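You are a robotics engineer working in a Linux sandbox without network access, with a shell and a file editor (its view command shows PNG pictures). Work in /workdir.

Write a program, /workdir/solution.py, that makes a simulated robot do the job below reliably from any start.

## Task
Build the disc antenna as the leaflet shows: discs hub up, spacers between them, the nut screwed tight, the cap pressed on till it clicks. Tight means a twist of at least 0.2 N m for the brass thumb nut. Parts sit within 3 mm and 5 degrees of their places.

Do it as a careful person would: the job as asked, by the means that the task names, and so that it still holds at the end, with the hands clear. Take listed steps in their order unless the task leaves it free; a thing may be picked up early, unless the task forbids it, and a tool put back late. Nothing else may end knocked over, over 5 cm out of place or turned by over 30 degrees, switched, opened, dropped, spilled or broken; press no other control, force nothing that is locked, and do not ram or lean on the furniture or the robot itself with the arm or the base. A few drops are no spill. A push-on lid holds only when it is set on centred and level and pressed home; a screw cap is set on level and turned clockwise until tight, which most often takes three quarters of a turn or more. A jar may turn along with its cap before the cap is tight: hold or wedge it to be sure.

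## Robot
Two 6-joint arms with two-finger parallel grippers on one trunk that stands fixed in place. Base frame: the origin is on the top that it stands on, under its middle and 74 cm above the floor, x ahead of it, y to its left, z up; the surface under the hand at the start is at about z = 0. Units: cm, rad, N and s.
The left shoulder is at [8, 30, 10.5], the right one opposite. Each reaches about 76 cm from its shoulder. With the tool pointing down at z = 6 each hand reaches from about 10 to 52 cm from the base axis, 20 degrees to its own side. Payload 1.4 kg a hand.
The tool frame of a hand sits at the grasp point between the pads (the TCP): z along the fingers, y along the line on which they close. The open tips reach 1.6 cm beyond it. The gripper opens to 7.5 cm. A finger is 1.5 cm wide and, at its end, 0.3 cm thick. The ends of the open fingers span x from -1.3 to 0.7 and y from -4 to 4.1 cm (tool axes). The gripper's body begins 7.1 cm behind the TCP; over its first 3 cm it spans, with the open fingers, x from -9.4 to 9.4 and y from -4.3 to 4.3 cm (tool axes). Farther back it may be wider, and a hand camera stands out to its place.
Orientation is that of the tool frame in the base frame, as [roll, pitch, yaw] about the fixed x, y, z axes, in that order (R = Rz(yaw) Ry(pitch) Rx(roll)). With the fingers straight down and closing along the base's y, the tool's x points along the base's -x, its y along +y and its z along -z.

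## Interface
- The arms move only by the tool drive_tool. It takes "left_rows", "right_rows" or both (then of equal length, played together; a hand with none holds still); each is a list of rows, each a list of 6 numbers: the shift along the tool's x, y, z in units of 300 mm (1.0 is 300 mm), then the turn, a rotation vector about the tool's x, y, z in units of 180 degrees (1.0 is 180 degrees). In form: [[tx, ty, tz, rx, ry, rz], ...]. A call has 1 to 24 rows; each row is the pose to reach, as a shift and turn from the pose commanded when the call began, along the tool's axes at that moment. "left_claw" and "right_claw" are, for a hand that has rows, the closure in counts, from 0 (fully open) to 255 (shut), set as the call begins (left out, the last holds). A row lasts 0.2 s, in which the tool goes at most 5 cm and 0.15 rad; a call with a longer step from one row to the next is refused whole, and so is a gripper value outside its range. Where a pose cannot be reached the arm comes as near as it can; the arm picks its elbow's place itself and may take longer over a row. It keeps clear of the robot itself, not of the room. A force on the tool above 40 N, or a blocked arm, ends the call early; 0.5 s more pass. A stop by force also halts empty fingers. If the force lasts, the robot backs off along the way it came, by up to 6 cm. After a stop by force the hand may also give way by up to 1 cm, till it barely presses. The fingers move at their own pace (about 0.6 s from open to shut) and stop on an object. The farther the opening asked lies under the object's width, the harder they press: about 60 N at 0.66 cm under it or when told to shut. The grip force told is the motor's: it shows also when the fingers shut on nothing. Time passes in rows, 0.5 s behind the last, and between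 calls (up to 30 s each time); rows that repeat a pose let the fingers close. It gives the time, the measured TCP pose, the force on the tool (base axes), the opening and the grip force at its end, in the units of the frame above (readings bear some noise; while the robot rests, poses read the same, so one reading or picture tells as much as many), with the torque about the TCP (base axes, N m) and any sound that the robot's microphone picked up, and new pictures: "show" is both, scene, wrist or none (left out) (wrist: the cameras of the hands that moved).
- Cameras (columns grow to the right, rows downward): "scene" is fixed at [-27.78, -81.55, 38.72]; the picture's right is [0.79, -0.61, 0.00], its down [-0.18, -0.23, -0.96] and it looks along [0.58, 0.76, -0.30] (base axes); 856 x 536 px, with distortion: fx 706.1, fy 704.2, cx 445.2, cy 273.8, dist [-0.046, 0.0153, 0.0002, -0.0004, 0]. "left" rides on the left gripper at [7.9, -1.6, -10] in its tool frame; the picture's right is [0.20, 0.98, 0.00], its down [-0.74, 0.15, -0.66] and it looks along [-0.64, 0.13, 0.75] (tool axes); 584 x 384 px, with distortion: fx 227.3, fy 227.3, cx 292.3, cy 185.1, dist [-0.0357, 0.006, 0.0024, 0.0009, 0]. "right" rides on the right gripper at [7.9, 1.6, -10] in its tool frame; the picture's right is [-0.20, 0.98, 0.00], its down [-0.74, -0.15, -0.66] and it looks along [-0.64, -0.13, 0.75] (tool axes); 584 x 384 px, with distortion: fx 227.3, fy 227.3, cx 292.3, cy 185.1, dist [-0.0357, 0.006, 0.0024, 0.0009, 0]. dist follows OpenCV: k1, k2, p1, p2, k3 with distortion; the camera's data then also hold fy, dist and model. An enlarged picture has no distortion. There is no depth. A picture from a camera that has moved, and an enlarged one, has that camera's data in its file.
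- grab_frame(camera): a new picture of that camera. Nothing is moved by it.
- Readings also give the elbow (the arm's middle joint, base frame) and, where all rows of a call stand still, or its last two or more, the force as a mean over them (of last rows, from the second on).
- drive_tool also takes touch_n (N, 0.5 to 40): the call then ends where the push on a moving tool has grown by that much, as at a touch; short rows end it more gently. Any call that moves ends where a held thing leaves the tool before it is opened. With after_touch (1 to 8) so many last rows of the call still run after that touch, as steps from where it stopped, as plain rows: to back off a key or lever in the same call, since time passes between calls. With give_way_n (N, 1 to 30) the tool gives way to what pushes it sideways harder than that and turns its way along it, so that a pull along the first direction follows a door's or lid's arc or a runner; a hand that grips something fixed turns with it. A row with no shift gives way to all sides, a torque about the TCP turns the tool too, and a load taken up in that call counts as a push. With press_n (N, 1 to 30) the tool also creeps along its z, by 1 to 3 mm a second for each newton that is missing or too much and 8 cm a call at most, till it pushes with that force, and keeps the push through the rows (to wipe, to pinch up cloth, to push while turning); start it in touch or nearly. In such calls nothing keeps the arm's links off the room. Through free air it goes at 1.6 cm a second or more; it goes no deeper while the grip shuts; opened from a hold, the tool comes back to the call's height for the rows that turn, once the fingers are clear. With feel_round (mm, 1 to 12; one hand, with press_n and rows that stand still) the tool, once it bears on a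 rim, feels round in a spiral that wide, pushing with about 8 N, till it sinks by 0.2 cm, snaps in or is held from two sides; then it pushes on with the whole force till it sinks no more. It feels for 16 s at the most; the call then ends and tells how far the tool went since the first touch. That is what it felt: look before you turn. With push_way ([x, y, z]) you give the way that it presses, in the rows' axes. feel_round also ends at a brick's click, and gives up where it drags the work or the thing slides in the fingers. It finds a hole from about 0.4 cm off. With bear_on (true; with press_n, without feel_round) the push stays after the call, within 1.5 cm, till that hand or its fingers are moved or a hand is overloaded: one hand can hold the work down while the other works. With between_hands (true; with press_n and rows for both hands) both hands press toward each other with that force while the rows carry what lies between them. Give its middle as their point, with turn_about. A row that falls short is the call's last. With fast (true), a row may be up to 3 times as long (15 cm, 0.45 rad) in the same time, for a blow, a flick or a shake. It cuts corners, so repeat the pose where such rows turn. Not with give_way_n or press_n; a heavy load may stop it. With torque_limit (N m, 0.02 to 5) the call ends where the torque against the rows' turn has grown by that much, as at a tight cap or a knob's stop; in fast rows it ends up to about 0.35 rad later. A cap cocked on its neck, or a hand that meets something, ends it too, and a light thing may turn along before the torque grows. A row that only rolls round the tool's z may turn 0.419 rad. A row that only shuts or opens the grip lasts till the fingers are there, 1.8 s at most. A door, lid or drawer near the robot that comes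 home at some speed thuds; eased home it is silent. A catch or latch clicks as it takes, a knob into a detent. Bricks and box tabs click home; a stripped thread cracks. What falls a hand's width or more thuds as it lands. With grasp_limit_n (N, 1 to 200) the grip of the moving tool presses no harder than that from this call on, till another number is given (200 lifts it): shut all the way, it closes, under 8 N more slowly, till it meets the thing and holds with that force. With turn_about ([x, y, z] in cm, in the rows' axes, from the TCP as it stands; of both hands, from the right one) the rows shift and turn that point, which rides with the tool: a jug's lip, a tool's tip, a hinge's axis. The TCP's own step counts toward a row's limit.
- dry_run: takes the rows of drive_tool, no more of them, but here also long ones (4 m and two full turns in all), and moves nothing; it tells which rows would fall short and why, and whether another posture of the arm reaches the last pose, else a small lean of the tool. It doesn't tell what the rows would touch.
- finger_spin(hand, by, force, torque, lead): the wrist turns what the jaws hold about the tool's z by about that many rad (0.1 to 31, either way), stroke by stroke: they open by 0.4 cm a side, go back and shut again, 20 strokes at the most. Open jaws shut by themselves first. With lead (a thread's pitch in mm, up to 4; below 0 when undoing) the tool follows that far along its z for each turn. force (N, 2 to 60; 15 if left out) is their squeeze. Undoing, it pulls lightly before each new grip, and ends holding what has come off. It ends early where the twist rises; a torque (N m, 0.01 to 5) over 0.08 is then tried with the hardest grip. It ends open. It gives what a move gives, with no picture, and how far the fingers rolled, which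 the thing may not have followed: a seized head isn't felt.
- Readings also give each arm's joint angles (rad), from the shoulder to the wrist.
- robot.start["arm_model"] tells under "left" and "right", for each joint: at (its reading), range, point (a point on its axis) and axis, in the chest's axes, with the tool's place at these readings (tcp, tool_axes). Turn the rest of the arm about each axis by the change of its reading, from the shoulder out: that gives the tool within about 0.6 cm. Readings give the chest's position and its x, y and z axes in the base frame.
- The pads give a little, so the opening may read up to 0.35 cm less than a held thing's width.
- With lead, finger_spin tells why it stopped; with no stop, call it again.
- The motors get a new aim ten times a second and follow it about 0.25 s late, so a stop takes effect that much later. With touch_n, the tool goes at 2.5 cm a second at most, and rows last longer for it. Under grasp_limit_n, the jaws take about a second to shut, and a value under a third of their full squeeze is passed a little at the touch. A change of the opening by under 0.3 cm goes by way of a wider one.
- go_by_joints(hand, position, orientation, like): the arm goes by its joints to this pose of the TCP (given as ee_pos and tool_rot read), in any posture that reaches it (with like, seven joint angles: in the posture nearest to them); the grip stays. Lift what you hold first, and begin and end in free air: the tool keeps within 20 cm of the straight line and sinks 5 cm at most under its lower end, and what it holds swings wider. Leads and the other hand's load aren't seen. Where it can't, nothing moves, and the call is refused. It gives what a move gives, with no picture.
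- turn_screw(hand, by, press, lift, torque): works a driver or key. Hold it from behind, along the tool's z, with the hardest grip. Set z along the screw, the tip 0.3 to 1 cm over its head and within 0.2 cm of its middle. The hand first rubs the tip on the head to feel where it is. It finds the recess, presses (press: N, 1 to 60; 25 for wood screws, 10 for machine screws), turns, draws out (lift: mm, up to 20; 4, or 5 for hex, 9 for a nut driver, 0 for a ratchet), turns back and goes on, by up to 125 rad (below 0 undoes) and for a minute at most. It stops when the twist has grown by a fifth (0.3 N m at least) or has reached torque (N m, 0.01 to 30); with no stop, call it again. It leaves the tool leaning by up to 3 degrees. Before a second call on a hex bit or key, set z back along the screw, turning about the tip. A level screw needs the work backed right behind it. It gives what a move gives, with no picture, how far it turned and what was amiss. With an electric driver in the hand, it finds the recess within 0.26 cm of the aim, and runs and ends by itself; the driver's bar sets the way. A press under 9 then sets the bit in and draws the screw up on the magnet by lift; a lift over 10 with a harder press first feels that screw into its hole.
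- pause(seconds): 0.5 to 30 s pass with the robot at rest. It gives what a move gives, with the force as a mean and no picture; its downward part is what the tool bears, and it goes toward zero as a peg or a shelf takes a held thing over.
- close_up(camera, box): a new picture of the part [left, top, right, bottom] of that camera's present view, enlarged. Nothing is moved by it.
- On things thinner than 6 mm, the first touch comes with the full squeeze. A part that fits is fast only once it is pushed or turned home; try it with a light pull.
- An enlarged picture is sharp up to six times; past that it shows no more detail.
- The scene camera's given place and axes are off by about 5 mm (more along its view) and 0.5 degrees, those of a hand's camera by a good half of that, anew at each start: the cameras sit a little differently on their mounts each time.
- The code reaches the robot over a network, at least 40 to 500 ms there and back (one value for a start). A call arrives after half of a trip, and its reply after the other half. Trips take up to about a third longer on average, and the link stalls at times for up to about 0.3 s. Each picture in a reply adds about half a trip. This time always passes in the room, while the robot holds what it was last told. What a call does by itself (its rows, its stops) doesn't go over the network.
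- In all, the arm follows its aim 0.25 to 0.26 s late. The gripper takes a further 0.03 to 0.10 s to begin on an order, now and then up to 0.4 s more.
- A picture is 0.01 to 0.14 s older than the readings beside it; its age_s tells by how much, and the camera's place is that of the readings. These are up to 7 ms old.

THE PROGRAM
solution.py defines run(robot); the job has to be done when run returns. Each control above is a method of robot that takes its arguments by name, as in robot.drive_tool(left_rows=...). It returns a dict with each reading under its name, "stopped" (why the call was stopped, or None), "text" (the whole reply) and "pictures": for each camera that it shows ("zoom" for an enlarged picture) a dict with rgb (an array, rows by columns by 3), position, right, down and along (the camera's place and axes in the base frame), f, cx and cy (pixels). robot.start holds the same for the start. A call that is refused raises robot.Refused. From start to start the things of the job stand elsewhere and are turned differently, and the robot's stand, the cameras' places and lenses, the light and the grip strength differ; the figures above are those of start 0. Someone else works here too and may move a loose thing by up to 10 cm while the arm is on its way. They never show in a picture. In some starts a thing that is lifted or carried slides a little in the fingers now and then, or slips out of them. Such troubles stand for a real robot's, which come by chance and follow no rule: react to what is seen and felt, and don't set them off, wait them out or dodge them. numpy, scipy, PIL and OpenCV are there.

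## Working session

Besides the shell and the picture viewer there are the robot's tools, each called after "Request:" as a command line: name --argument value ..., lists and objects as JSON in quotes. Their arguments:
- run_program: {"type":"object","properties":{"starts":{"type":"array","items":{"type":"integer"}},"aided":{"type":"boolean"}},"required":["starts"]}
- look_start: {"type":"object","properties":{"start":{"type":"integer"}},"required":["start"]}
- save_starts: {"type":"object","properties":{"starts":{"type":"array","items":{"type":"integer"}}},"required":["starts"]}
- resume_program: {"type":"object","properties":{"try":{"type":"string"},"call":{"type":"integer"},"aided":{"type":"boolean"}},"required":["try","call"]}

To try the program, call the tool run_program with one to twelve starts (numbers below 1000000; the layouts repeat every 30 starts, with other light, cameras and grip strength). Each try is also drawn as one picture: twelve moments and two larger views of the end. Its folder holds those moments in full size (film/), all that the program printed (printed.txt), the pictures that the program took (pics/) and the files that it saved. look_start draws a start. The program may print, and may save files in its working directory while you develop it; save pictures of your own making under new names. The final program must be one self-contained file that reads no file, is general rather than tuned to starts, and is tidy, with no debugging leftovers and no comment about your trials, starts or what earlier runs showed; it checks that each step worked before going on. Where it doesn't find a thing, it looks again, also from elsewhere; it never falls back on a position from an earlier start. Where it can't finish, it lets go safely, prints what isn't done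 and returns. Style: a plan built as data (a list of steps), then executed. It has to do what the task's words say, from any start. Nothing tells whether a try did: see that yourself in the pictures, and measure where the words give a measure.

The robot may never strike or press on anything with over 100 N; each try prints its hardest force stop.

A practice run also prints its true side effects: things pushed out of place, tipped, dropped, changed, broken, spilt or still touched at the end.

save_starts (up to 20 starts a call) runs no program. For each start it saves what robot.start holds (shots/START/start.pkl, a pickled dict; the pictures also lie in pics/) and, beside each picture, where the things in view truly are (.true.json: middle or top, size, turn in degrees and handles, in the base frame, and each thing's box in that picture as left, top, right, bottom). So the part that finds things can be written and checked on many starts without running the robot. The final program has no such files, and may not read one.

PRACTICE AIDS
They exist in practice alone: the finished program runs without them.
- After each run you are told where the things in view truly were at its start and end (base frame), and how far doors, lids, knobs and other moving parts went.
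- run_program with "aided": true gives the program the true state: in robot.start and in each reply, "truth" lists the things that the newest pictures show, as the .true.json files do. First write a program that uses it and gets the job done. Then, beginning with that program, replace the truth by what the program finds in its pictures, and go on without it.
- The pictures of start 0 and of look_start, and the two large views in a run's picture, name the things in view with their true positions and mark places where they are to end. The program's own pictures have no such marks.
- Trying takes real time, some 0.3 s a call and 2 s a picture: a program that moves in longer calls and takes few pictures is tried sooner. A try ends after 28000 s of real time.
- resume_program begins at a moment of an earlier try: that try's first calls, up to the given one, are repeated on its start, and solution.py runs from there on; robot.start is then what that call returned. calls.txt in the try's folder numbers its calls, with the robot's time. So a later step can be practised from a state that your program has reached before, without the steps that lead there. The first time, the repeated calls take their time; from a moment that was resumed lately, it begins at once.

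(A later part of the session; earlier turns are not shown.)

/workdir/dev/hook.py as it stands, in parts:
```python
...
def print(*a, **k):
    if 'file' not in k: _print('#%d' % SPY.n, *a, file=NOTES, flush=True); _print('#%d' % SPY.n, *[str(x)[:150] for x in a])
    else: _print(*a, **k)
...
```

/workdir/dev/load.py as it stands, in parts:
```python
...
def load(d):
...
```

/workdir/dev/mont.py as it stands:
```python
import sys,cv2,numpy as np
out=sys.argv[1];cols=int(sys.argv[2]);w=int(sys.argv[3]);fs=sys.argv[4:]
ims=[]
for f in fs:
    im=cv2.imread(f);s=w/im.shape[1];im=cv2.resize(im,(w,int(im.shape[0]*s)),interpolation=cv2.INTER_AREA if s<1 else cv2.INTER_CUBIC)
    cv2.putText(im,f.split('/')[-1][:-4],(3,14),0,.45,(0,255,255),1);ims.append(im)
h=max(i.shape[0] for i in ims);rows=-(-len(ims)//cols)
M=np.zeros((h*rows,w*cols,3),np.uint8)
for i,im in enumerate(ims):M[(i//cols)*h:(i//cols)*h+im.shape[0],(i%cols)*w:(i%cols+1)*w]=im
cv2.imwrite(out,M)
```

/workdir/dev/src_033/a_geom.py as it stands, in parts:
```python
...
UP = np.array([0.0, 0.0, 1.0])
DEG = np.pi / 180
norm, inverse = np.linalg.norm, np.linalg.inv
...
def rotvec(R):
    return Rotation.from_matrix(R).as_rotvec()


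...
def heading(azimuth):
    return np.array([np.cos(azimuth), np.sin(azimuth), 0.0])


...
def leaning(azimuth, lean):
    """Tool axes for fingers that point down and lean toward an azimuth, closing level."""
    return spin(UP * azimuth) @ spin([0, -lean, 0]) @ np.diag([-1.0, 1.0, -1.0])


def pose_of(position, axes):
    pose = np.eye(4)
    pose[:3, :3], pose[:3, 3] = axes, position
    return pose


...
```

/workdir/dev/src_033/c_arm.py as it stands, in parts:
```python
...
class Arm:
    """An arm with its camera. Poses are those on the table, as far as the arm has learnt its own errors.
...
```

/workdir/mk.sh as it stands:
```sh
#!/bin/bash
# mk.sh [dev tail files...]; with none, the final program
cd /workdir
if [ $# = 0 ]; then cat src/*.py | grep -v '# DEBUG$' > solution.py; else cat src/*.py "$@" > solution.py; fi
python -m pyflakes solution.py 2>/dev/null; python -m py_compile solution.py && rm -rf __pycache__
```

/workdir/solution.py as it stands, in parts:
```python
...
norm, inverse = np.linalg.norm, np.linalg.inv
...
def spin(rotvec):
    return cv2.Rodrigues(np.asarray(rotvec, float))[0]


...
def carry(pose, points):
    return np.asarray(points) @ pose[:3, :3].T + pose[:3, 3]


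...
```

```bash
cd /workdir; sed -n 1,200p runs/033_start66/notes.txt | cut -c1-170 | sed -n 55,130p; python dev/mont.py /tmp/a.png 3 584 runs/033_start66/o0139_onrod.jpg runs/033_start66/o0141_onrod.jpg runs/033_start66/o0143_onrod.jpg
```

```text
#71       learn [-0.09 -0.07  0.07  0.09 -0.13] chi 1.6
#73 rod ('score 18.1', array([-0.04,  0.03,  0.03]), array([ 0.24, -0.05,  0.  ]))
#73       learn [ 0.   -0.05 -0.03 -0.13  0.21] chi 1.1
#80 held score 0.84 [ 0.66 -0.    1.83] [-0.02  0.01  0.04] [-0.01 -0.01  0.  ] 1.42
#81 shaft score 0.95 0.09
#85 enter (0, 0) [-0.11  0.04 -0.9   0.01  0.43  0.07] [ 8.99 -0.17  5.6 ] 0.03
#86 held score 0.84 [ 0.66 -0.01  1.83] [-0.08  0.02  0.13] [ 0. -0. -0.] 1.41
#91 lowered 6.50 6.61 [5.7, -5.3, 3.9]
#92 !! ['heard: thud']
#94 on rod large silver disc score 0.85 [-0.19 -0.09 -0.01] [-0.2   0.25  0.  ]
#94       learn [ 0.19 -0.07  0.01 -0.04 -0.31] chi 3.0
#95 ===== put on the first white spacer real 137 cpu 13
#97 sighting 0.34 [ 27.5  -35.07   0.4 ]
#98 inspect white spacer score 0.72 [-0.32  0.28  0.44] [-1.66 -2.02]
#98       learn [-0.44  1.66  2.02] chi 6.9
#98 azimuth -10 0.08 lean 32.00 []
#100 inspect white spacer score 0.66 [-0.23 -0.08  0.31] [-1.03 -0.31]
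#100       learn [-0.31  1.03  0.31] chi 2.8
#103 inspect white spacer score 0.72 [ 0.02  0.04 -0.01] [-0.15 -0.11]
#103       learn [0.01 0.15 0.11] chi 0.0
#106 down [-0.02 -0.04 -0.01 -0.04 -0.   -0.  ]
#107 gripped 1.29 55.10
#110 held score 0.74 [ 0.42 -0.03  1.96] [-0.14 -0.08  0.17] [ 0.41 -0.51 -0.25] 1.29
#112 held score 0.52 [ 0.51 -0.04  1.86] [ 0.01 -0.02  0.  ] [-0.29  1.89  0.19] 1.29
#113 held score 0.56 [ 0.45 -0.04  1.94] [-0.05 -0.02  0.08] [-0.08  1.66  0.06] 1.29
#114 rod ('score 16.6', array([-0.03, -0.07, -0.  ]), array([0.26, 0.06, 0.  ]))
#114       learn [-0.03  0.07  0.   -0.15 -0.22] chi 1.0
#116 rod ('score 17.4', array([-0.  , -0.12,  0.  ]), array([-0.29, -0.07,  0.  ]))
#116       learn [-0.09  0.09 -0.    0.16  0.25] chi 2.8
#120 rod ('score 15.2', array([-0.02,  0.07,  0.11]), array([ 0.56, -0.06,  0.  ]))
#120       learn [ 0.07 -0.05 -0.11 -0.45 -0.34] chi 3.7
#124 held score 0.65 [ 0.49 -0.03  1.88] [-0.04 -0.01  0.07] [-0.25  0.17  0.17] 1.29
#125 rod ('score 17.9', array([-0.04,  0.11,  0.03]), array([ 0.01, -0.  ,  0.  ]))
#125       learn [ 0.1  -0.05 -0.03 -0.01 -0.  ] chi 2.8
#126 shaft score 0.67 -0.00
#130 enter (0, 0) [-0.01 -0.02 -0.74 -0.25  0.13  0.  ] [ 7.78 -0.04  4.5 ] 0.03
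#131 held score 0.57 [ 0.47 -0.03  1.91] [-0.09 -0.02  0.13] [ 0.16 -0.05 -0.11] 1.29
#136 lowered 6.50 6.55 [5.8, 4.6, 3.5]
#137 !! ['heard: thud']
#139 on rod white spacer score 0.37 [-0.46  0.07 -0.51] [ 1.29 -1.06  0.  ]
#139   go via 1 room 0.4
#141 on rod white spacer score 0.00 [-0.69 -0.67 -0.43] [0. 0. 0.]
#143 on rod white spacer score 0.00 [-0.68 -0.61 -0.65] [0. 0. 0.]
#143 put on the first white spacer: the white spacer is not seen in its place on the rod
#147 on rod white spacer score 0.00 [-0.6   0.54 -0.79] [0. 0. 0.]
#149 on rod white spacer score 0.00 [-0.69 -0.66 -0.42] [0. 0. 0.]
#151 on rod white spacer score 0.00 [-0.68 -0.63 -0.67] [0. 0. 0.]
#154 sighting 0.37 [ 27.01 -27.76   0.4 ]
#155 inspect white spacer score 0.65 [-0.25 -0.01  0.28] [-0.98 -1.92]
#155       learn [-0.28  0.98  1.92] chi 3.5
#155 azimuth 50 0.00 lean 32.00 []
#157 inspect white spacer score 0.69 [ 0.13  0.06 -0.07] [ 0.87 -1.42]
#157       learn [ 0.07 -0.87  1.42] chi 1.2
#160 inspect white spacer score 0.64 [-0.03  0.02 -0.05] [-0.1   0.37]
#160       learn [ 0.05  0.1  -0.37] chi 0.2
#163 down [-0.04 -0.02 -0.05  0.01  0.17 -0.1 ]
#164 gripped 1.28 55.10
#167 held score 0.70 [ 0.5  -0.03  1.78] [-0.   -0.01  0.  ] [-0.   -0.14 -0.  ] 1.28
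#169 held score 0.58 [ 0.6  -0.04  1.66] [ 0.11 -0.01 -0.14] [-0.05  1.41  0.04] 1.28
#170 rod ('score 16.6', array([-0.02, -0.  , -0.05]), array([0.17, 0.04, 0.  ]))
#170       learn [ 0.02  0.01  0.05 -0.1  -0.15] chi 0.6
#172 rod ('score 17.8', array([ 0.03,  0.09, -0.01]), array([-0.48, -0.12,  0.  ]))
#172       learn [ 0.03 -0.07  0.01  0.26  0.41] chi 1.4
#176 rod ('score 16.5', array([ 0.  , -0.15,  0.08]), array([ 0.27, -0.03,  0.  ]))
#176       learn [-0.1   0.1  -0.08 -0.22 -0.16] chi 5.0
#180 held score 0.65 [ 0.54 -0.03  1.74] [ 0.02  0.03 -0.04] [-0.03 -0.05  0.02] 1.28
#181 rod ('score 17.7', array([0.01, 0.07, 0.03]), array([-0.04,  0.  ,  0.  ]))
#181       learn [ 0.04 -0.05 -0.03  0.04  0.03] chi 1.1
#182 shaft score 0.63 0.00
#186 enter (0, 0) [ 0.04  0.08 -0.68  0.03  0.14  0.06] [8.04 0.66 4.7 ] 0.03
#187 held score 0.58 [ 0.54 -0.03  1.73] [-0.01 -0.01  0.02] [-0.14 -0.1   0.09] 1.28
#192 lowered 6.50 6.61 [5.5, 4.1, 3.1]
#195 on rod white spacer score 0.31 [-0.34  0.06 -0.69] [ 1.38 -0.55  0.  ]
#195   go via 1 room 0.3
#197 on rod white spacer score 0.00 [-0.7  -0.67 -0.43] [0. 0. 0.]
#199 on rod white spacer score 0.00 [-0.69 -0.63 -0.66] [0. 0. 0.]
```

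View /tmp/a.png

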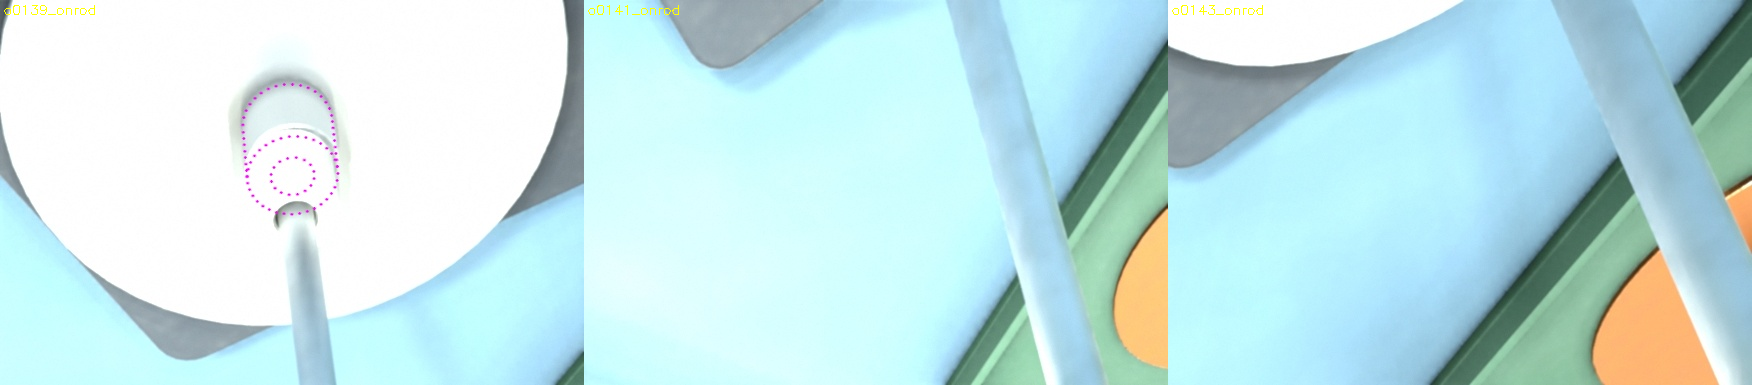

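```bash
cd /workdir; for s in 62 63 75 74; do echo "== $s"; cat runs/033_start$s/printed.txt | cut -c1-200; done; grep -n "left the tool" -B8 -A12 runs/033_start62/notes.txt | cut -c1-200 | head -90
```

```text
== 62
#415 put on the second small silver disc: the left arm did not get there: out of reach
#569 put on the nut: the right arm did not get there: stopped in row 8 (right hand): the held thing left the tool; the commanded pose is now the measured o
#583 put on the nut: the fingers do not shut on the brass thumb nut: they stand 2.77 cm apart
#599 put on the nut: the fingers do not shut on the brass thumb nut: they stand 2.79 cm apart
#615 put on the nut: the fingers do not shut on the brass thumb nut: they stand 2.78 cm apart
#944 The antenna is built.
== 63
#66 put on the large silver disc: the fingers are shut to 0.0 cm: the large silver disc is not between them
#870 The antenna is built.
== 75
#326 put on the first small silver disc: the left arm did not get there: stopped in row 15 (left hand): the held thing left the tool; the commanded pose is
#883 The antenna is built.
== 74
#236 put on the gold disc: the gold disc is no longer seen where it was
#920 The antenna is built.
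356-#556 azimuth 0 0.00 lean 32.00 []
357-#558 inspect brass thumb nut score 0.84 [ 0.09 -0.15  0.01] [ 0.01 -0.08]
358-#558       learn [-0.01 -0.01  0.08] chi 0.0
359-#561 inspect brass thumb nut score 0.75 [-0.02  0.06  0.02] [ 0.13 -0.25]
360-#561       learn [-0.02 -0.13  0.25] chi 0.1
361-#564 down [-0.02 -0.14  0.04  0.15 -0.   -0.19]
362-#565 gripped 2.50 57.50
363-#568 held score 0.75 [ 0.79 -0.    1.95] [ 0.1  -0.14  0.  ] [-0.17  0.19  0.11] 2.50
364:#569 !! ['heard: thud', 'stopped in row 8 (right hand): the held thing left the tool']
365:#569 put on the nut: the right arm did not get there: stopped in row 8 (right hand): the held thing left the tool; the commanded pose is now the measured one
366-#573 sighting 0.46 [ 36.06 -40.52   0.4 ]
367-#574 inspect brass thumb nut score 0.89 [-0.17  0.12  0.11] [-0.62  0.52]
368-#574       learn [-0.11  0.62 -0.52] chi 0.9
369-#574 azimuth 90 0.31 lean 32.00 [[1.4, 1.1], [1.5, -2.0]]
370-#576 inspect brass thumb nut score 0.80 [ 0.02  0.01 -0.07] [0.45 0.75]
371-#576       learn [ 0.07 -0.45 -0.75] chi 0.7
372-#579 inspect brass thumb nut score 0.79 [ 0.04  0.12 -0.02] [0.37 0.43]
373-#579       learn [ 0.02 -0.37 -0.43] chi 0.3
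374-#582 down [ 0.02  0.01  0.02 -0.07 -0.03  0.04]
375-#583 gripped 2.77 57.60
376-#583 put on the nut: the fingers do not shut on the brass thumb nut: they stand 2.77 cm apart
377-#589 sighting 0.43 [ 36.06 -40.65   0.4 ]
```

```bash
cd /workdir; grep -l "left the tool\|not between them" runs/*/notes.txt; cat dev/show.py; ls runs | tr '\n' ' '; ls runs/033_start62 | grep -v "^o0\|^cp"
```

```text
runs/031_start46/notes.txt
runs/033_start62/notes.txt
runs/033_start63/notes.txt
runs/033_start75/notes.txt
import pickle,sys,numpy as np
np.set_printoptions(precision=2,suppress=True,linewidth=220)
L=pickle.load(open(sys.argv[1]+'/log.pkl','rb')); a,b=map(int,sys.argv[2:4])
for e in L:
    if a<=e['n']<=b and e['name']=='drive_tool':
        s='left' if 'left_rows' in e['kw'] else 'right'; r=e['r']
        print(e['n'],s[0],len(e['kw'][s+'_rows']),e['kw'].get(s+'_claw'),r[s+'_ee_pos'],'q',np.array(r[s+'_joint angles'])[[0,1,3,4,5,6]],'F',r[s+'_force'],'T',r[s+'_wrist_torque'],'w',r[s+'_width'],(r['stopped'] or '')[:40])
002_start1 004_start10 005_start6 006_start6 007_start9 008_start9 009_start16 009_start2 009_start9 010_start2 010_start7 011_start2 012_start2 013_start2 014_start9 015_start9 016_start9 017_start16 017_start2 017_start9 018_start16 018_start2 018_start9 019_start9 020_start1 020_start10 020_start12 020_start5 021_start9 022_start9 023_start9 024_start9 025_start9 026_start9 027_start9 028_start9 029_start3 030_start32 030_start37 031_start32 031_start33 031_start37 031_start39 031_start46 031_start48 032_start46 033_start62 033_start63 033_start64 033_start66 033_start67 033_start68 033_start71 033_start74 033_start75 033_start76 033_start88 033_start89 calls.txt
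film
film.png
log.pkl
notes.txt
pics
printed.txt
solution.py
```

```bash
cd /workdir; sed -n 377,425p runs/033_start62/notes.txt | cut -c1-170; python - <<'E'
import pickle
L=pickle.load(open('runs/033_start62/log.pkl','rb'))
for e in L:
    if e['n'] in (561,573,579,595,627,630,633) and e['r'].get('truth'):
        for t in e['r']['truth']:
            if 'nut' in str(t.get('name')): print(e['n'],t)
E
ls runs/033_start62/o05[6-9]*.jpg runs/033_start62/o06[0-4]*.jpg
```

```text
#589 sighting 0.43 [ 36.06 -40.65   0.4 ]
#590 inspect brass thumb nut score 0.90 [-0.23  0.2   0.12] [-0.47  0.55]
#590       learn [-0.12  0.47 -0.55] chi 0.8
#590 azimuth -50 0.00 lean 32.00 []
#592 inspect brass thumb nut score 0.82 [ 0.16 -0.2  -0.  ] [-0.54  0.03]
#592       learn [ 0.    0.54 -0.03] chi 0.2
#595 inspect brass thumb nut score 0.83 [-0.    0.24 -0.02] [-0.53  0.05]
#595       learn [ 0.02  0.53 -0.05] chi 0.3
#598 down [ 0.05 -0.04  0.01  0.07  0.05 -0.02]
#599 gripped 2.79 57.90
#599 put on the nut: the fingers do not shut on the brass thumb nut: they stand 2.79 cm apart
#605 sighting 0.45 [ 35.93 -40.53   0.4 ]
#606 inspect brass thumb nut score 0.88 [-0.21  0.1   0.06] [-0.56  0.56]
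#606       learn [-0.06  0.56 -0.56] chi 0.5
#606 azimuth 90 0.09 lean 32.00 [[1.4, -2.0], [1.4, 1.2], [1.4, 1.6]]
#608 inspect brass thumb nut score 0.84 [ 0.14 -0.   -0.07] [0.46 0.44]
#608       learn [ 0.07 -0.46 -0.44] chi 0.6
#611 inspect brass thumb nut score 0.74 [-0.04  0.01  0.02] [0.44 0.42]
#611       learn [-0.02 -0.44 -0.42] chi 0.3
#614 down [ 0.06 -0.    0.07 -0.1  -0.12  0.11]
#615 gripped 2.78 58.40
#615 put on the nut: the fingers do not shut on the brass thumb nut: they stand 2.78 cm apart
#621 sighting 0.43 [ 35.81 -40.53   0.4 ]
#622 inspect brass thumb nut score 0.90 [-0.07  0.05  0.05] [-0.47  0.5 ]
#622       learn [-0.05  0.47 -0.5 ] chi 0.4
#622 azimuth -80 0.11 lean 32.00 [[1.4, -2.0], [1.4, 1.2]]
#624 inspect brass thumb nut score 0.75 [ 0.18 -0.16 -0.03] [-0.81 -0.6 ]
#624       learn [0.03 0.81 0.6 ] chi 0.8
#627 inspect brass thumb nut score 0.73 [-0.    0.12 -0.  ] [-0.53  0.13]
#627       learn [ 0.    0.53 -0.13] chi 0.2
#630 down [-0.01 -0.01 -0.08 -0.08 -0.04  0.02]
#631 gripped 2.33 58.10
#634 held score 0.78 [ 0.72 -0.05  1.88] [ 0.1  -0.05  0.03] [ 2.62 -0.33 -1.64] 2.33
#637 held score 0.72 [ 0.69 -0.05  1.93] [-0.05 -0.01  0.07] [-0.18 -0.04  0.11] 2.35
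#638 on rod small silver disc score 0.78 [-0.    0.08  0.04] [ 0.13 -0.08  0.  ]
#638       learn [ 0.06 -0.05 -0.04 -0.14 -0.05] chi 0.9
#641 on rod small silver disc score 0.74 [0.03 0.03 0.05] [-0.14 -0.01  0.  ]
#641       learn [ 0.   -0.04 -0.05  0.09  0.11] chi 1.1
#645 held score 0.68 [ 0.7  -0.05  1.91] [-0.04 -0.01  0.07] [-0.05  0.02  0.03] 2.35
#646 on rod small silver disc score 0.74 [0.01 0.08 0.04] [0.1  0.02 0.  ]
#646       learn [ 0.05 -0.06 -0.04 -0.05 -0.09] chi 2.0
#647 shaft score 0.91 -0.02
#651 enter (0, 0) [-0.13 -0.   -0.65 -0.4   0.22 -0.08] [ 2.89 -2.    3.9 ] 0.03
#652 held score 0.71 [ 0.7  -0.05  1.91] [ 0.    0.01 -0.  ] [-0.14  0.    0.08] 2.35
#654 lowered 2.23 2.21 [0.6, 1.0, 5.3]
#657 on rod brass thumb nut score 0.78 [-0.02 -0.09  0.08] [ 0.1  -0.29  0.  ]
#657       learn [-0.05  0.08 -0.08 -0.28  0.11] chi 1.8
#658 ===== screw the nut tight real 996 cpu 64
#658 stroke right 19 34.00
561 {'name': 'brass thumb nut', 'centre': [33.7, -40.1, 1.1], 'size': [2.6, 2.6, 1.4], 'yaw': 156.0, 'tilt': 0, 'foot_top_z': [0.4, 1.8]}
573 {'name': 'brass thumb nut', 'centre': [36.5, -40.5, 1.1], 'size': [2.6, 2.6, 1.4], 'yaw': 156.0, 'tilt': 0, 'foot_top_z': [0.4, 1.8]}
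579 {'name': 'brass thumb nut', 'centre': [36.5, -40.5, 1.1], 'size': [2.6, 2.6, 1.4], 'yaw': 156.0, 'tilt': 0, 'foot_top_z': [0.4, 1.8]}
595 {'name': 'brass thumb nut', 'centre': [36.4, -40.6, 1.1], 'size': [2.6, 2.6, 1.4], 'yaw': 156.0, 'tilt': 0, 'foot_top_z': [0.4, 1.8]}
627 {'name': 'brass thumb nut', 'centre': [36.3, -40.6, 1.1], 'size': [2.6, 2.6, 1.4], 'yaw': 157.0, 'tilt': 0, 'foot_top_z': [0.4, 1.8]}
630 {'name': 'brass thumb nut', 'centre': [36.3, -40.6, 1.1], 'size': [2.6, 2.6, 1.4], 'yaw': 157.0, 'tilt': 0, 'foot_top_z': [0.4, 1.8]}
633 {'name': 'brass thumb nut', 'centre': [36.1, -40.8, 6.1], 'size': [2.6, 2.6, 1.4], 'yaw': 148.0, 'tilt': 4, 'foot_top_z': [5.3, 6.9]}
runs/033_start62/o0561_inspect.jpg
runs/033_start62/o0568_held.jpg
runs/033_start62/o0574_inspect.jpg
runs/033_start62/o0576_inspect.jpg
runs/033_start62/o0579_inspect.jpg
runs/033_start62/o0590_inspect.jpg
runs/033_start62/o0592_inspect.jpg
runs/033_start62/o0595_inspect.jpg
runs/033_start62/o0606_inspect.jpg
runs/033_start62/o0608_inspect.jpg
runs/033_start62/o0611_inspect.jpg
runs/033_start62/o0622_inspect.jpg
runs/033_start62/o0624_inspect.jpg
runs/033_start62/o0627_inspect.jpg
runs/033_start62/o0634_held.jpg
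runs/033_start62/o0637_held.jpg
runs/033_start62/o0638_onrod.jpg
runs/033_start62/o0641_onrod.jpg
runs/033_start62/o0645_held.jpg
runs/033_start62/o0646_onrod.jpg
runs/033_start62/o0647_shaft.jpg
```

```bash
cd /workdir; r=runs/033_start62; python dev/mont.py /tmp/a.png 3 584 $r/o0561_inspect.jpg $r/o0574_inspect.jpg $r/o0579_inspect.jpg $r/o0595_inspect.jpg $r/o0611_inspect.jpg $r/o0627_inspect.jpg; grep -h "gripped 2\." runs/03[13]*/notes.txt | tr '\n' ' '
```

```text
#603 gripped 2.48 58.20 #544 gripped 2.44 54.00 #531 gripped 2.48 54.20 #575 gripped 2.43 60.00 #668 gripped 2.44 50.80 #565 gripped 2.50 57.50 #583 gripped 2.77 57.60 #599 gripped 2.79 57.90 #615 gripped 2.78 58.40 #631 gripped 2.33 58.10 #564 gripped 2.44 54.20 #569 gripped 2.46 50.90 #556 gripped 2.32 50.30 #556 gripped 2.33 59.50 #553 gripped 2.30 51.50 #572 gripped 2.44 59.80 #549 gripped 2.46 60.00 #536 gripped 2.43 51.70 #556 gripped 2.32 51.00 
```

View /tmp/a.png

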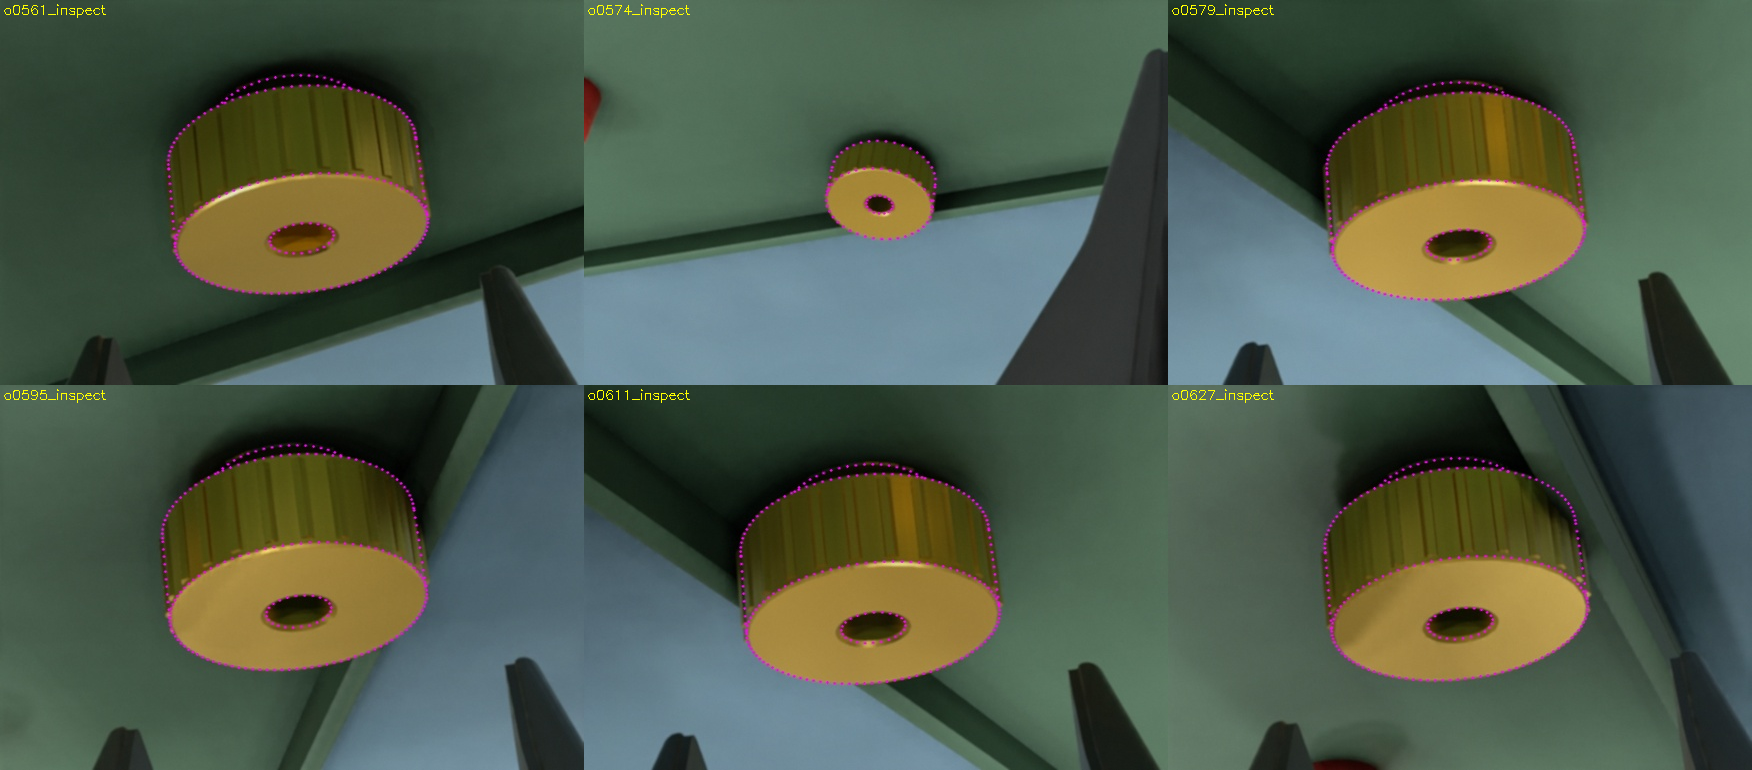

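```bash
cd /workdir; grep -n "second white" runs/033_start68/notes.txt | cut -c1-200; awk '/===== put on the second white/,0' runs/033_start68/notes.txt | grep -v learn | cut -c1-190 | head -70; ls runs/033_start68/pics | tail -40 | tr '\n' ' '
```

```text
140:#226 ===== put on the second white spacer real 343 cpu 22
151:#241 put on the second white spacer: the right arm did not get there: out of reach
162:#260 put on the second white spacer: the fingers do not get down beside the white spacer
173:#279 put on the second white spacer: the fingers do not get down beside the white spacer
180:#288 put on the second white spacer: the white spacer is no longer seen where it was
187:#297 put on the second white spacer: the white spacer is no longer seen where it was
194:#305 put on the second white spacer: the white spacer is no longer seen where it was
195:#308 Not done: put on the second white spacer; put on the gold disc; put on the first black spacer; put on the first small silver disc; put on the second black spacer; put on the second small silv
#226 ===== put on the second white spacer real 343 cpu 22
#232 sighting 0.02 [ 17.38 -19.01   0.4 ]
#233 inspect white spacer score 0.88 [-0.06 -0.03 -0.17] [1.41 0.86]
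#233 azimuth -30 0.74 lean 32.00 [[-0.9, -1.0], [-0.9, -1.0], [-0.9, -1.0], [-0.9, -1.0], [-0.9, -1.0]]
#233   go via 1 room 0.0
#235 inspect white spacer score 0.82 [ 0.63 -0.64 -0.45] [-0.79 -0.6 ]
#238 inspect white spacer score 0.74 [-0.01 -0.01 -0.2 ] [-0.56 -0.37]
#241 !! ["right OOR: row 1 (row 1: the arm would meet the robot's body"]
#241 put on the second white spacer: the right arm did not get there: out of reach
#251 sighting 0.05 [ 17.63 -19.14   0.4 ]
#252 inspect white spacer score 0.88 [-0.03 -0.09 -0.08] [1.17 0.88]
#252 azimuth -30 0.97 lean 32.00 [[-0.9, -1.0], [-0.9, -1.0], [-0.9, -1.0], [-0.9, -1.0], [-0.9, -1.0]]
#252   go via 1 room 0.0
#254 inspect white spacer score 0.82 [ 0.56 -0.38 -0.17] [-0.66 -0.75]
#257 inspect white spacer score 0.77 [-0.01 -0.02 -0.07] [-0.52 -0.42]
#260 down [ 0.08  0.02  0.28  0.07  0.09 -0.32]
#260 put on the second white spacer: the fingers do not get down beside the white spacer
#270 sighting 0.01 [ 17.75 -19.14   0.4 ]
#271 inspect white spacer score 0.88 [-0.06 -0.09 -0.03] [0.99 0.84]
#271 azimuth -30 0.66 lean 32.00 [[-0.9, -1.0], [-0.9, -1.0], [-0.9, -1.0], [-0.9, -1.0], [-0.9, -0.9]]
#271   go via 1 room 0.0
#273 inspect white spacer score 0.82 [ 0.52 -0.37 -0.1 ] [-0.65 -0.75]
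#276 inspect white spacer score 0.74 [-0.09  0.05 -0.07] [-0.46 -0.5 ]
#279 down [ 0.05  0.12  0.33 -0.02 -0.16  0.03]
#279 put on the second white spacer: the fingers do not get down beside the white spacer
#285 sighting 1.50 [ 17.46 -25.03   0.4 ]
#286 inspect white spacer score 0.79 [-0.2   0.02  0.11] [2.85 1.67]
#286 azimuth 80 1.18 lean 32.00 [[-0.0, -2.4], [-0.0, -2.5], [-0.0, -2.4], [-0.0, -2.4], [-0.0, -2.4], [-0.0, -2.5]]
#288 inspect white spacer score 0.72 [-0.07  0.21  0.95] [0.59 0.98]
#288 put on the second white spacer: the white spacer is no longer seen where it was
#294 sighting 1.21 [ 17.34 -25.03   0.4 ]
#295 inspect white spacer score 0.77 [ 0.04  0.04 -0.03] [ 2.34 -3.49]
#295 azimuth -90 0.59 lean 32.00 [[-0.1, -2.4], [-0.1, -2.4], [-0.1, -2.5], [-0.1, -2.5], [-0.1, -2.4], [-0.2, -2.4]]
#297 inspect white spacer score 0.68 [-0.11 -0.46  1.08] [-1.45  0.44]
#297 put on the second white spacer: the white spacer is no longer seen where it was
#302 sighting 1.35 [ 17.46 -25.03   0.4 ]
#303 inspect white spacer score 0.79 [-0.17 -0.    0.05] [2.03 0.45]
#303 azimuth -90 1.03 lean 32.00 [[-0.1, -2.4], [-0.1, -2.4], [-0.1, -2.5], [-0.1, -2.4], [-0.1, -2.4], [-0.1, -2.4]]
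#305 inspect white spacer score 0.65 [-0.12 -0.44  1.07] [-1.59  0.25]
#305 put on the second white spacer: the white spacer is no longer seen where it was
#308 Not done: put on the second white spacer; put on the gold disc; put on the first black spacer; put on the first small silver disc; put on the second black spacer; put on the second smal
288_right.json 288_right.png 290_right.json 290_right.png 291_zoom.json 291_zoom.png 293_zoom.json 293_zoom.png 296_zoom.json 296_zoom.png 306_right.json 306_right.png 308_right.json 308_right.png 310_right.json 310_right.png 311_zoom.json 311_zoom.png 314_zoom.json 314_zoom.png 317_zoom.json 317_zoom.png 326_right.json 326_right.png 327_zoom.json 327_zoom.png 330_zoom.json 330_zoom.png 336_right.json 336_right.png 337_zoom.json 337_zoom.png 339_zoom.json 339_zoom.png 345_right.json 345_right.png 346_zoom.json 346_zoom.png 348_zoom.json 348_zoom.png 
```

```bash
cd /workdir; r=runs/033_start68; python dev/show.py $r 234 262 | cut -c1-200; tail -32 $r/calls.txt | head -32 | cut -c1-80 | tr '\n' ';'; python dev/mont.py /tmp/a.png 3 584 $r/pics/306_right.png $r/pics/308_right.png $r/pics/310_right.png $r/pics/326_right.png $r/o0276_inspect.jpg $r/o0286_inspect.jpg
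```

```text
234 r 21 163 [17.53, -18.18, 8.88] q [ 0.97 -0.8   2.5   0.95  1.9   0.64] F [1.8, 0.6, 3.3] T [-0.08, 0.12, 0.09] w 2.72 
236 r 3 None [18.21, -18.79, 5.28] q [ 0.9  -0.81  2.65  0.81  1.87  0.56] F [-1.9, 1.4, 3.3] T [-0.08, 0.01, -0.06] w 2.72 
237 r 2 None [18.26, -18.79, 4.1] q [ 0.89 -0.81  2.69  0.75  1.86  0.56] F [-2.2, 1.4, 2.3] T [-0.07, 0.07, -0.08] w 2.72 
239 r 2 None [18.31, -18.72, 3.54] q [ 0.88 -0.8   2.71  0.73  1.85  0.56] F [-1.5, 2.0, 2.8] T [-0.13, 0.0, -0.04] w 2.72 
240 r 2 None [18.35, -18.72, 3.01] q [ 0.89 -0.8   2.73  0.7   1.86  0.56] F [0.1, 1.8, 2.2] T [-0.03, 0.04, 0.03] w 2.72 
241 r 2 None [18.4, -18.69, 3.0] q [ 0.89 -0.8   2.73  0.7   1.86  0.56] F [-0.4, 3.0, 2.5] T [-0.08, 0.04, 0.01] w 2.72 
242 r 4 129 [18.32, -18.64, 3.02] q [ 0.89 -0.8   2.73  0.7   1.86  0.56] F [-0.4, -0.8, 3.2] T [-0.02, 0.08, 0.07] w 3.72 
243 r 4 None [18.41, -18.56, 8.49] q [ 0.89 -0.81  2.52  0.91  1.85  0.56] F [-1.3, -1.4, -3.8] T [0.11, 0.01, -0.03] w 3.72 
244 l 3 248 [21.34, 38.72, 16.25] q [-0.47 -0.25  1.89  1.43  1.63  0.02] F [1.7, 1.2, 1.3] T [0.08, 0.07, 0.04] w 0.2 
245 r 11 248 [23.01, -38.19, 16.43] q [-0.47 -0.26  1.88  1.39  1.56  0.02] F [-3.5, 2.4, -3.9] T [-0.1, -0.03, -0.06] w 0.21 
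246 r 7 248 [23.19, -29.73, 16.42] q [-0.01 -0.32  1.92  1.41  1.54 -0.02] F [1.9, -1.1, 1.3] T [0.0, -0.06, -0.04] w 0.21 
248 r 6 248 [35.56, -29.96, 16.41] q [-0.    0.13  1.51  1.35  1.56 -0.02] F [-6.7, 0.0, -3.7] T [0.06, 0.04, 0.05] w 0.21 
250 r 12 248 [25.95, -29.51, 16.59] q [ 0.1  -0.24  1.85  1.43  1.47 -0.81] F [3.3, -0.7, 2.0] T [-0.04, -0.04, -0.05] w 0.21 
253 r 21 163 [17.84, -18.54, 8.78] q [ 0.94 -0.79  2.5   0.95  1.9   0.63] F [1.1, 0.5, 2.3] T [-0.08, 0.08, 0.11] w 2.76 
255 r 3 None [18.37, -18.78, 5.16] q [ 0.9  -0.8   2.65  0.8   1.88  0.59] F [-3.0, 0.4, 0.0] T [-0.08, 0.01, -0.07] w 2.76 
256 r 2 None [18.34, -18.68, 4.06] q [ 0.9  -0.79  2.69  0.75  1.87  0.58] F [-1.3, 1.4, 3.0] T [-0.07, 0.02, -0.09] w 2.76 
258 r 2 None [18.34, -18.64, 3.49] q [ 0.9  -0.78  2.71  0.72  1.87  0.58] F [-1.4, 0.1, 3.1] T [-0.08, 0.0, -0.07] w 2.76 
259 r 2 None [18.32, -18.64, 3.08] q [ 0.9  -0.79  2.73  0.71  1.87  0.59] F [-0.7, 1.3, 3.0] T [-0.11, 0.03, 0.0] w 2.76 
260 r 2 None [18.36, -18.68, 2.92] q [ 0.9  -0.79  2.73  0.7   1.87  0.59] F [-1.6, 0.3, 4.1] T [-0.13, 0.31, 0.06] w 2.76 
261 r 4 127 [18.33, -18.65, 2.92] q [ 0.9  -0.79  2.73  0.7   1.87  0.59] F [-0.6, -1.1, 1.1] T [-0.07, 0.29, 0.06] w 3.71 
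262 r 4 None [18.1, -18.77, 8.57] q [ 0.9  -0.81  2.52  0.93  1.86  0.58] F [1.3, -1.6, -4.0] T [0.07, -0.07, 0.02] w 3.71 
277 422.8 s drive_tool;278 424.1 s drive_tool;279 425.3 s drive_tool;280 427.0 s drive_tool;281 428.7 s drive_tool;282 430.2 s drive_tool;283 433.2 s drive_tool;284 435.8 s drive_tool;285 436.2 s grab_frame;286 437.1 s close_up;287 443.1 s drive_tool;288 443.4 s close_up;289 445.6 s drive_tool;290 447.0 s drive_tool;291 452.7 s drive_tool;292 454.0 s drive_tool;293 456.5 s drive_tool;294 456.9 s grab_frame;295 457.9 s close_up;296 462.8 s drive_tool;297 463.2 s close_up;298 465.3 s drive_tool;299 466.8 s drive_tool;300 470.1 s drive_tool;301 472.6 s drive_tool;302 473.0 s grab_frame;303 474.0 s close_up;304 479.0 s drive_tool;305 479.3 s close_up;306 481.4 s drive_tool;307 482.9 s drive_tool;308 486.3 s drive_tool;
```

View /tmp/a.png

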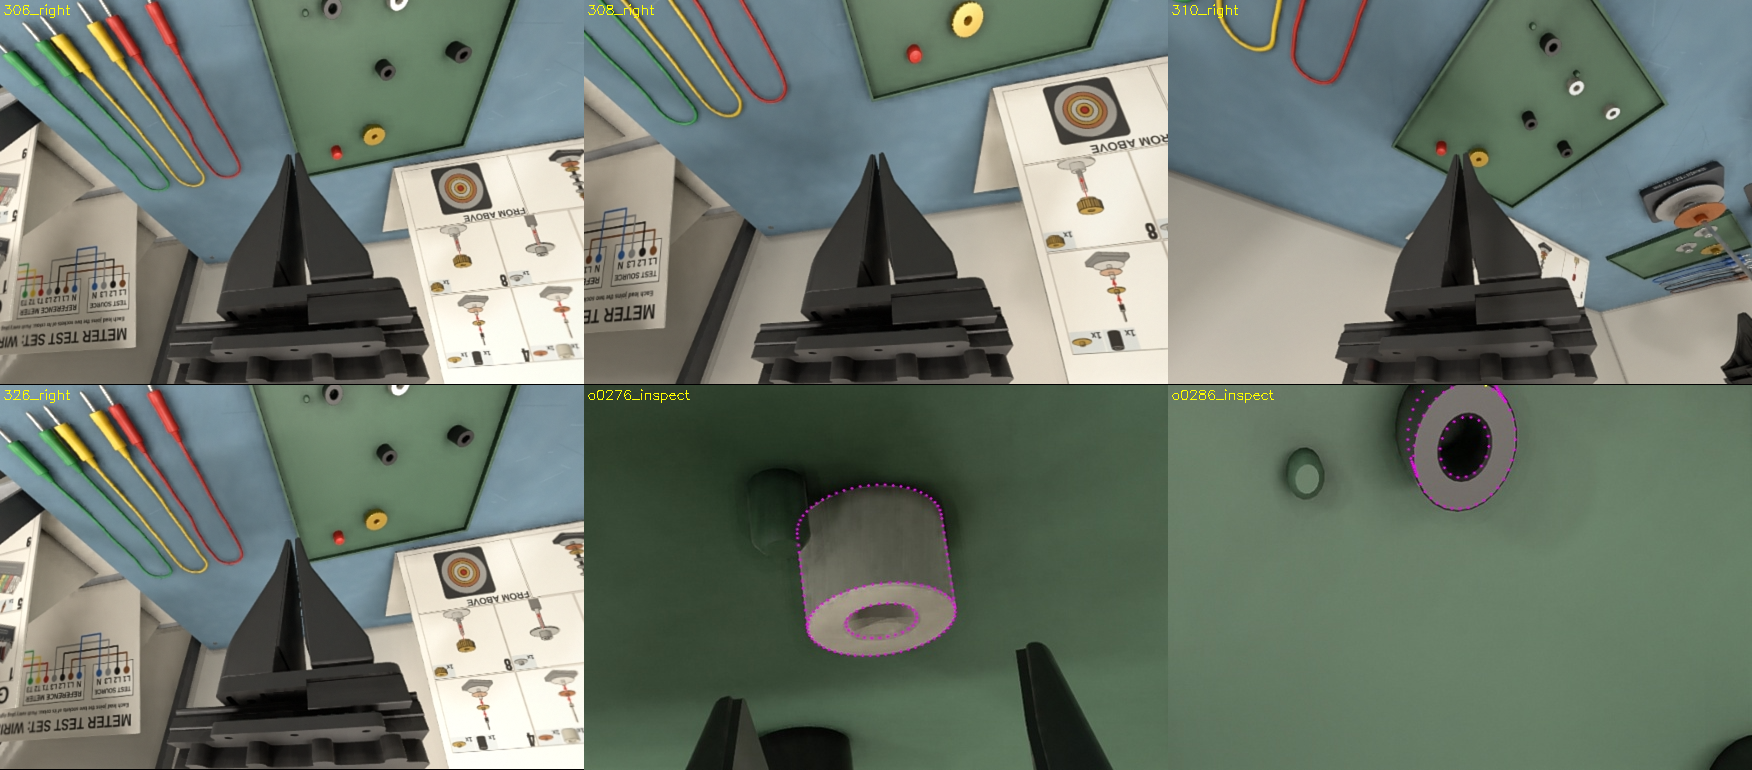

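```bash
cd /workdir; grep -h -B4 "OOR" runs/033_*/notes.txt | grep -v learn | cut -c1-220; python dev/show.py runs/033_start62 412 415 | cut -c1-200;  python dev/show.py runs/033_start64 320 323 | cut -c1-200; python dev/show.py runs/033_start64 420 423 | cut -c1-200; grep -l dry_run dev/*.py
```

```text
#409 inspect small silver disc score 0.75 [ 0.25  0.1  -0.06] [-0.09 -0.43]
#412 inspect small silver disc score 0.72 [-0.03 -0.01  0.01] [0.   0.11]
#415 !! ["left OOR: row 1 (row 1: the arm would meet the robot's body"]
--
#319 inspect small silver disc score 0.70 [ 0.21  0.35 -0.03] [ 0.09 -0.22]
#322 inspect small silver disc score 0.71 [-0.05 -0.08  0.01] [ 0.18 -0.08]
#323 !! ["left OOR: row 1 (row 1: the arm would meet the robot's body"]
--
#419 inspect small silver disc score 0.70 [ 0.05  0.2  -0.05] [ 0.01 -0.06]
#422 inspect small silver disc score 0.70 [0.02 0.08 0.05] [-0.01 -0.  ]
#423 !! ["left OOR: row 1 (row 1: the arm would meet the robot's body"]
--
#235 inspect white spacer score 0.82 [ 0.63 -0.64 -0.45] [-0.79 -0.6 ]
#238 inspect white spacer score 0.74 [-0.01 -0.01 -0.2 ] [-0.56 -0.37]
#241 !! ["right OOR: row 1 (row 1: the arm would meet the robot's body"]
413 l 2 None [19.23, 12.44, 2.97] q [ 0.97 -0.5   2.63  0.47  1.7   0.24] F [2.5, 0.6, 2.2] T [0.07, 0.06, -0.04] w 2.86 
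414 l 2 None [19.15, 12.43, 2.58] q [ 0.97 -0.5   2.64  0.45  1.7   0.24] F [2.2, 1.8, 2.3] T [0.07, 0.1, -0.1] w 2.86 
415 l 2 None [19.16, 12.41, 2.58] q [ 0.97 -0.5   2.64  0.45  1.7   0.24] F [1.5, 1.4, 3.4] T [0.05, 0.08, -0.07] w 2.86 
320 l 3 None [23.3, 21.81, 4.75] q [ 0.62 -0.7   2.65  0.64  1.87  0.39] F [-1.4, -1.0, 2.7] T [0.03, 0.05, 0.08] w 2.83 
321 l 2 None [23.35, 21.91, 3.75] q [ 0.61 -0.7   2.69  0.59  1.87  0.38] F [-1.0, -0.4, 3.0] T [0.01, 0.08, 0.04] w 2.83 
323 l 2 None [23.32, 21.85, 3.52] q [ 0.62 -0.69  2.7   0.58  1.87  0.38] F [-0.3, 0.1, 4.2] T [0.0, 0.09, 0.03] w 2.83 
420 l 3 None [23.28, 21.83, 4.7] q [ 0.63 -0.7   2.65  0.64  1.88  0.39] F [-1.0, -1.3, 3.5] T [0.06, 0.03, 0.08] w 2.77 
421 l 2 None [23.36, 21.78, 3.69] q [ 0.63 -0.69  2.69  0.59  1.89  0.39] F [1.0, -2.3, 2.4] T [0.13, 0.06, -0.04] w 2.77 
423 l 2 None [23.27, 21.73, 3.48] q [ 0.63 -0.69  2.7   0.58  1.89  0.4 ] F [-0.2, 0.5, 2.1] T [0.09, 0.08, -0.03] w 2.77 
dev/e1.py
dev/e14.py
```

```bash
cd /workdir; cat dev/e14.py | head -30; cat > dev/e40.py <<'E'

def main(robot):
    out = []
    for side in ('left', 'right'):
        arm = Arm(robot, side)
        for bearing in (-50, 0, 50):
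            for lean, z in ((32, 2.2), (32, 6.0), (32, 14), (42, 2.2), (20, 2.2)):
                if bearing and (lean, z) != (32, 2.2): continue
                for az in (-90, -75, -60, -45, -30, -15, 0, 15, 30, 45, 60, 75, 90):
                    radii = np.r_[30, np.arange(25, 11, -0.6)][:24]
                    poses = [pose_of(arm.root + heading(bearing * DEG) * r + UP * z, leaning((bearing + az) * DEG, lean * DEG)) for r in radii]
                    steps = [inverse(arm.order) @ p for p in poses]
                    rows = [np.r_[s[:3, 3] / 30, rotvec(s[:3, :3]) / np.pi].tolist() for s in steps]
                    try: text = robot.dry_run(**{side + '_rows': rows})['text']
                    except robot.Refused as e: text = 'REF ' + str(e)
                    out.append((side, bearing, lean, z, az, radii, text))
    pickle.dump(out, open('dry.pkl', 'wb'))
    print(out[6][-1])
E
./mk.sh dev/hook.py dev/e40.py
```

```text
def main(robot):
    J = Job(robot); L = J.arms['left']; D = []
    L.travel(pose_of(L.root + heading(-0.3) * 32 + UP * 24, leaning(-0.3, 0.6)), opening=2.5)
    for z in (2, 8, 14.5, 19, 24):
        for lean in (32, 42):
            for da in (0, -30, -60, 40):
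                for r in (27, 25, 23, 21, 19, 17, 15):
                    P = pose_of(L.root + heading(-0.3) * r + UP * z, leaning(-0.3 + da * DEG, lean * DEG))
                    if not L.joints_for(P, spare=0.02)[1]:
                        D.append((z, lean, da, r, P, 'ik')); break
                    st = inverse(L.order) @ P
                    t = robot.dry_run(left_rows=[np.r_[st[:3, 3] / 30, rotvec(st[:3, :3]) / np.pi].tolist()])['text']
                    D.append((z, lean, da, r, P, t))
                    if len(D) == 1: print(t)
                    if 'short' in t and 'no row' not in t.lower(): break
                print(z, lean, da, r, D[-1][-1][:110])
    pickle.dump(D, open('dry.pkl', 'wb'))
```

Request:
run_program --starts '[68]' --aided true

```text
start 68: the program ran to its end; ended at 69 s after 182 calls; force stops 0; side effects: none; picture: runs/034_start68/film.png
truly, at the start (base frame, cm): antenna foot middle [17.3, 12.4, 10.4], turned -10.0 degrees; large silver disc middle [30.1, 43.1, 1.0], turned -89.0 degrees; short white spacer middle [17.9, -13.2, 1.0], turned -88.0 degrees; copper disc middle [31.5, 32.6, 1.0], turned -89.0 degrees; short white spacer middle [19.0, -19.2, 1.0], turned -50.0 degrees; gold disc middle [18.4, 44.1, 1.0], turned -89.0 degrees; long black spacer middle [18.3, -25.0, 1.4], turned 167.0 degrees; small silver disc middle [17.7, 31.9, 1.0], turned -89.0 degrees; long black spacer middle [24.4, -12.9, 1.4], turned -88.0 degrees; long black spacer middle [24.7, -19.9, 1.4], turned -88.0 degrees; small silver disc middle [32.5, -13.7, 1.0], turned -88.0 degrees; brass thumb nut middle [32.7, -20.9, 1.1], turned -88.0 degrees; red tip cap middle [34.7, -25.7, 1.2], turned -94.0 degrees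; spacer tray middle [25.9, -19.9, 0.6], turned -88.0 degrees; red test lead middle [28.1, -42.0, 0.3]; disc tray middle [24.7, 38.2, 0.6], turned -89.0 degrees
truly, at the end (base frame, cm): antenna foot middle [17.3, 12.4, 10.4], turned -10.0 degrees; large silver disc middle [30.1, 43.1, 1.0], turned -89.0 degrees; short white spacer middle [17.9, -13.2, 1.0], turned -88.0 degrees; copper disc middle [31.5, 32.6, 1.0], turned -89.0 degrees; short white spacer middle [19.0, -19.2, 1.0], turned -50.0 degrees; gold disc middle [18.4, 44.1, 1.0], turned -89.0 degrees; long black spacer middle [18.3, -25.0, 1.4], turned 167.0 degrees; small silver disc middle [17.7, 31.9, 1.0], turned -89.0 degrees; long black spacer middle [24.4, -12.9, 1.4], turned -88.0 degrees; long black spacer middle [24.7, -19.9, 1.4], turned -88.0 degrees; small silver disc middle [32.5, -13.7, 1.0], turned -88.0 degrees; brass thumb nut middle [32.7, -20.9, 1.1], turned -88.0 degrees; red tip cap middle [34.7, -25.7, 1.2], turned -94.0 degrees; red test lead middle [28.1, -42.0, 0.3]; spacer tray middle [25.9, -19.9, 0.6], turned -88.0 degrees; disc tray middle [24.7, 38.2, 0.6], turned -89.0 degrees
#182 left hand would fall short: row 8, 9, 10, 11, 12, 13, 14, 15, 16, 17, 18, 19, 20, 21, 22, 23, 24 (row 8: the arm would meet the robot's body; short by
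```

```bash
cd /workdir; cat > /tmp/d.py <<'E'
import pickle,re,numpy as np,sys
sys.path.insert(0,'.')
import solution as S
from solution import *
np.set_printoptions(precision=1,suppress=True,linewidth=200)
D=pickle.load(open('runs/034_start68/dry.pkl','rb'))
print(D[6][-1])
class R: start=pickle.load(open('shots/8/start.pkl','rb'))
arms={s:Arm(R,s) for s in ('left','right')}
last=None
for side,b,lean,z,az,radii,t in D:
    m=re.search(r'row (\d+): ([^;]*)',t)
    if (side,b,lean,z)!=last: last=(side,b,lean,z); print(); print(last,end=' ')
    if not m: print(az,'-',end=' | '); continue
    r=radii[int(m[1])-1]+0.3; a=arms[side]
    P=pose_of(a.root+heading(b*DEG)*r+UP*z,leaning((b+az)*DEG,lean*DEG))
    cam=(carry(P,[8.7,-0.2*a.sign*8.7,-10.9])-a.root)@spin(UP*b*DEG)
    print(az,'%.1f'%r,'B' if 'body' in m[2] else m[2][:12],'c%.1f'%norm(cam[:2]),end=' | ')
E
python /tmp/d.py
```

```text
Traceback (most recent call last):
  File "/tmp/d.py", line 7, in <module>
    print(D[6][-1])
    ~~~~~^^^^^^^^^^
  File "/workdir/solution.py", line 1592, in print
    if 'file' not in k: _print('#%d' % SPY.n, *a, file=NOTES, flush=True); _print('#%d' % SPY.n, *[str(x)[:150] for x in a])
                                       ^^^^^
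AttributeError: 'NoneType' object has no attribute 'n'
```

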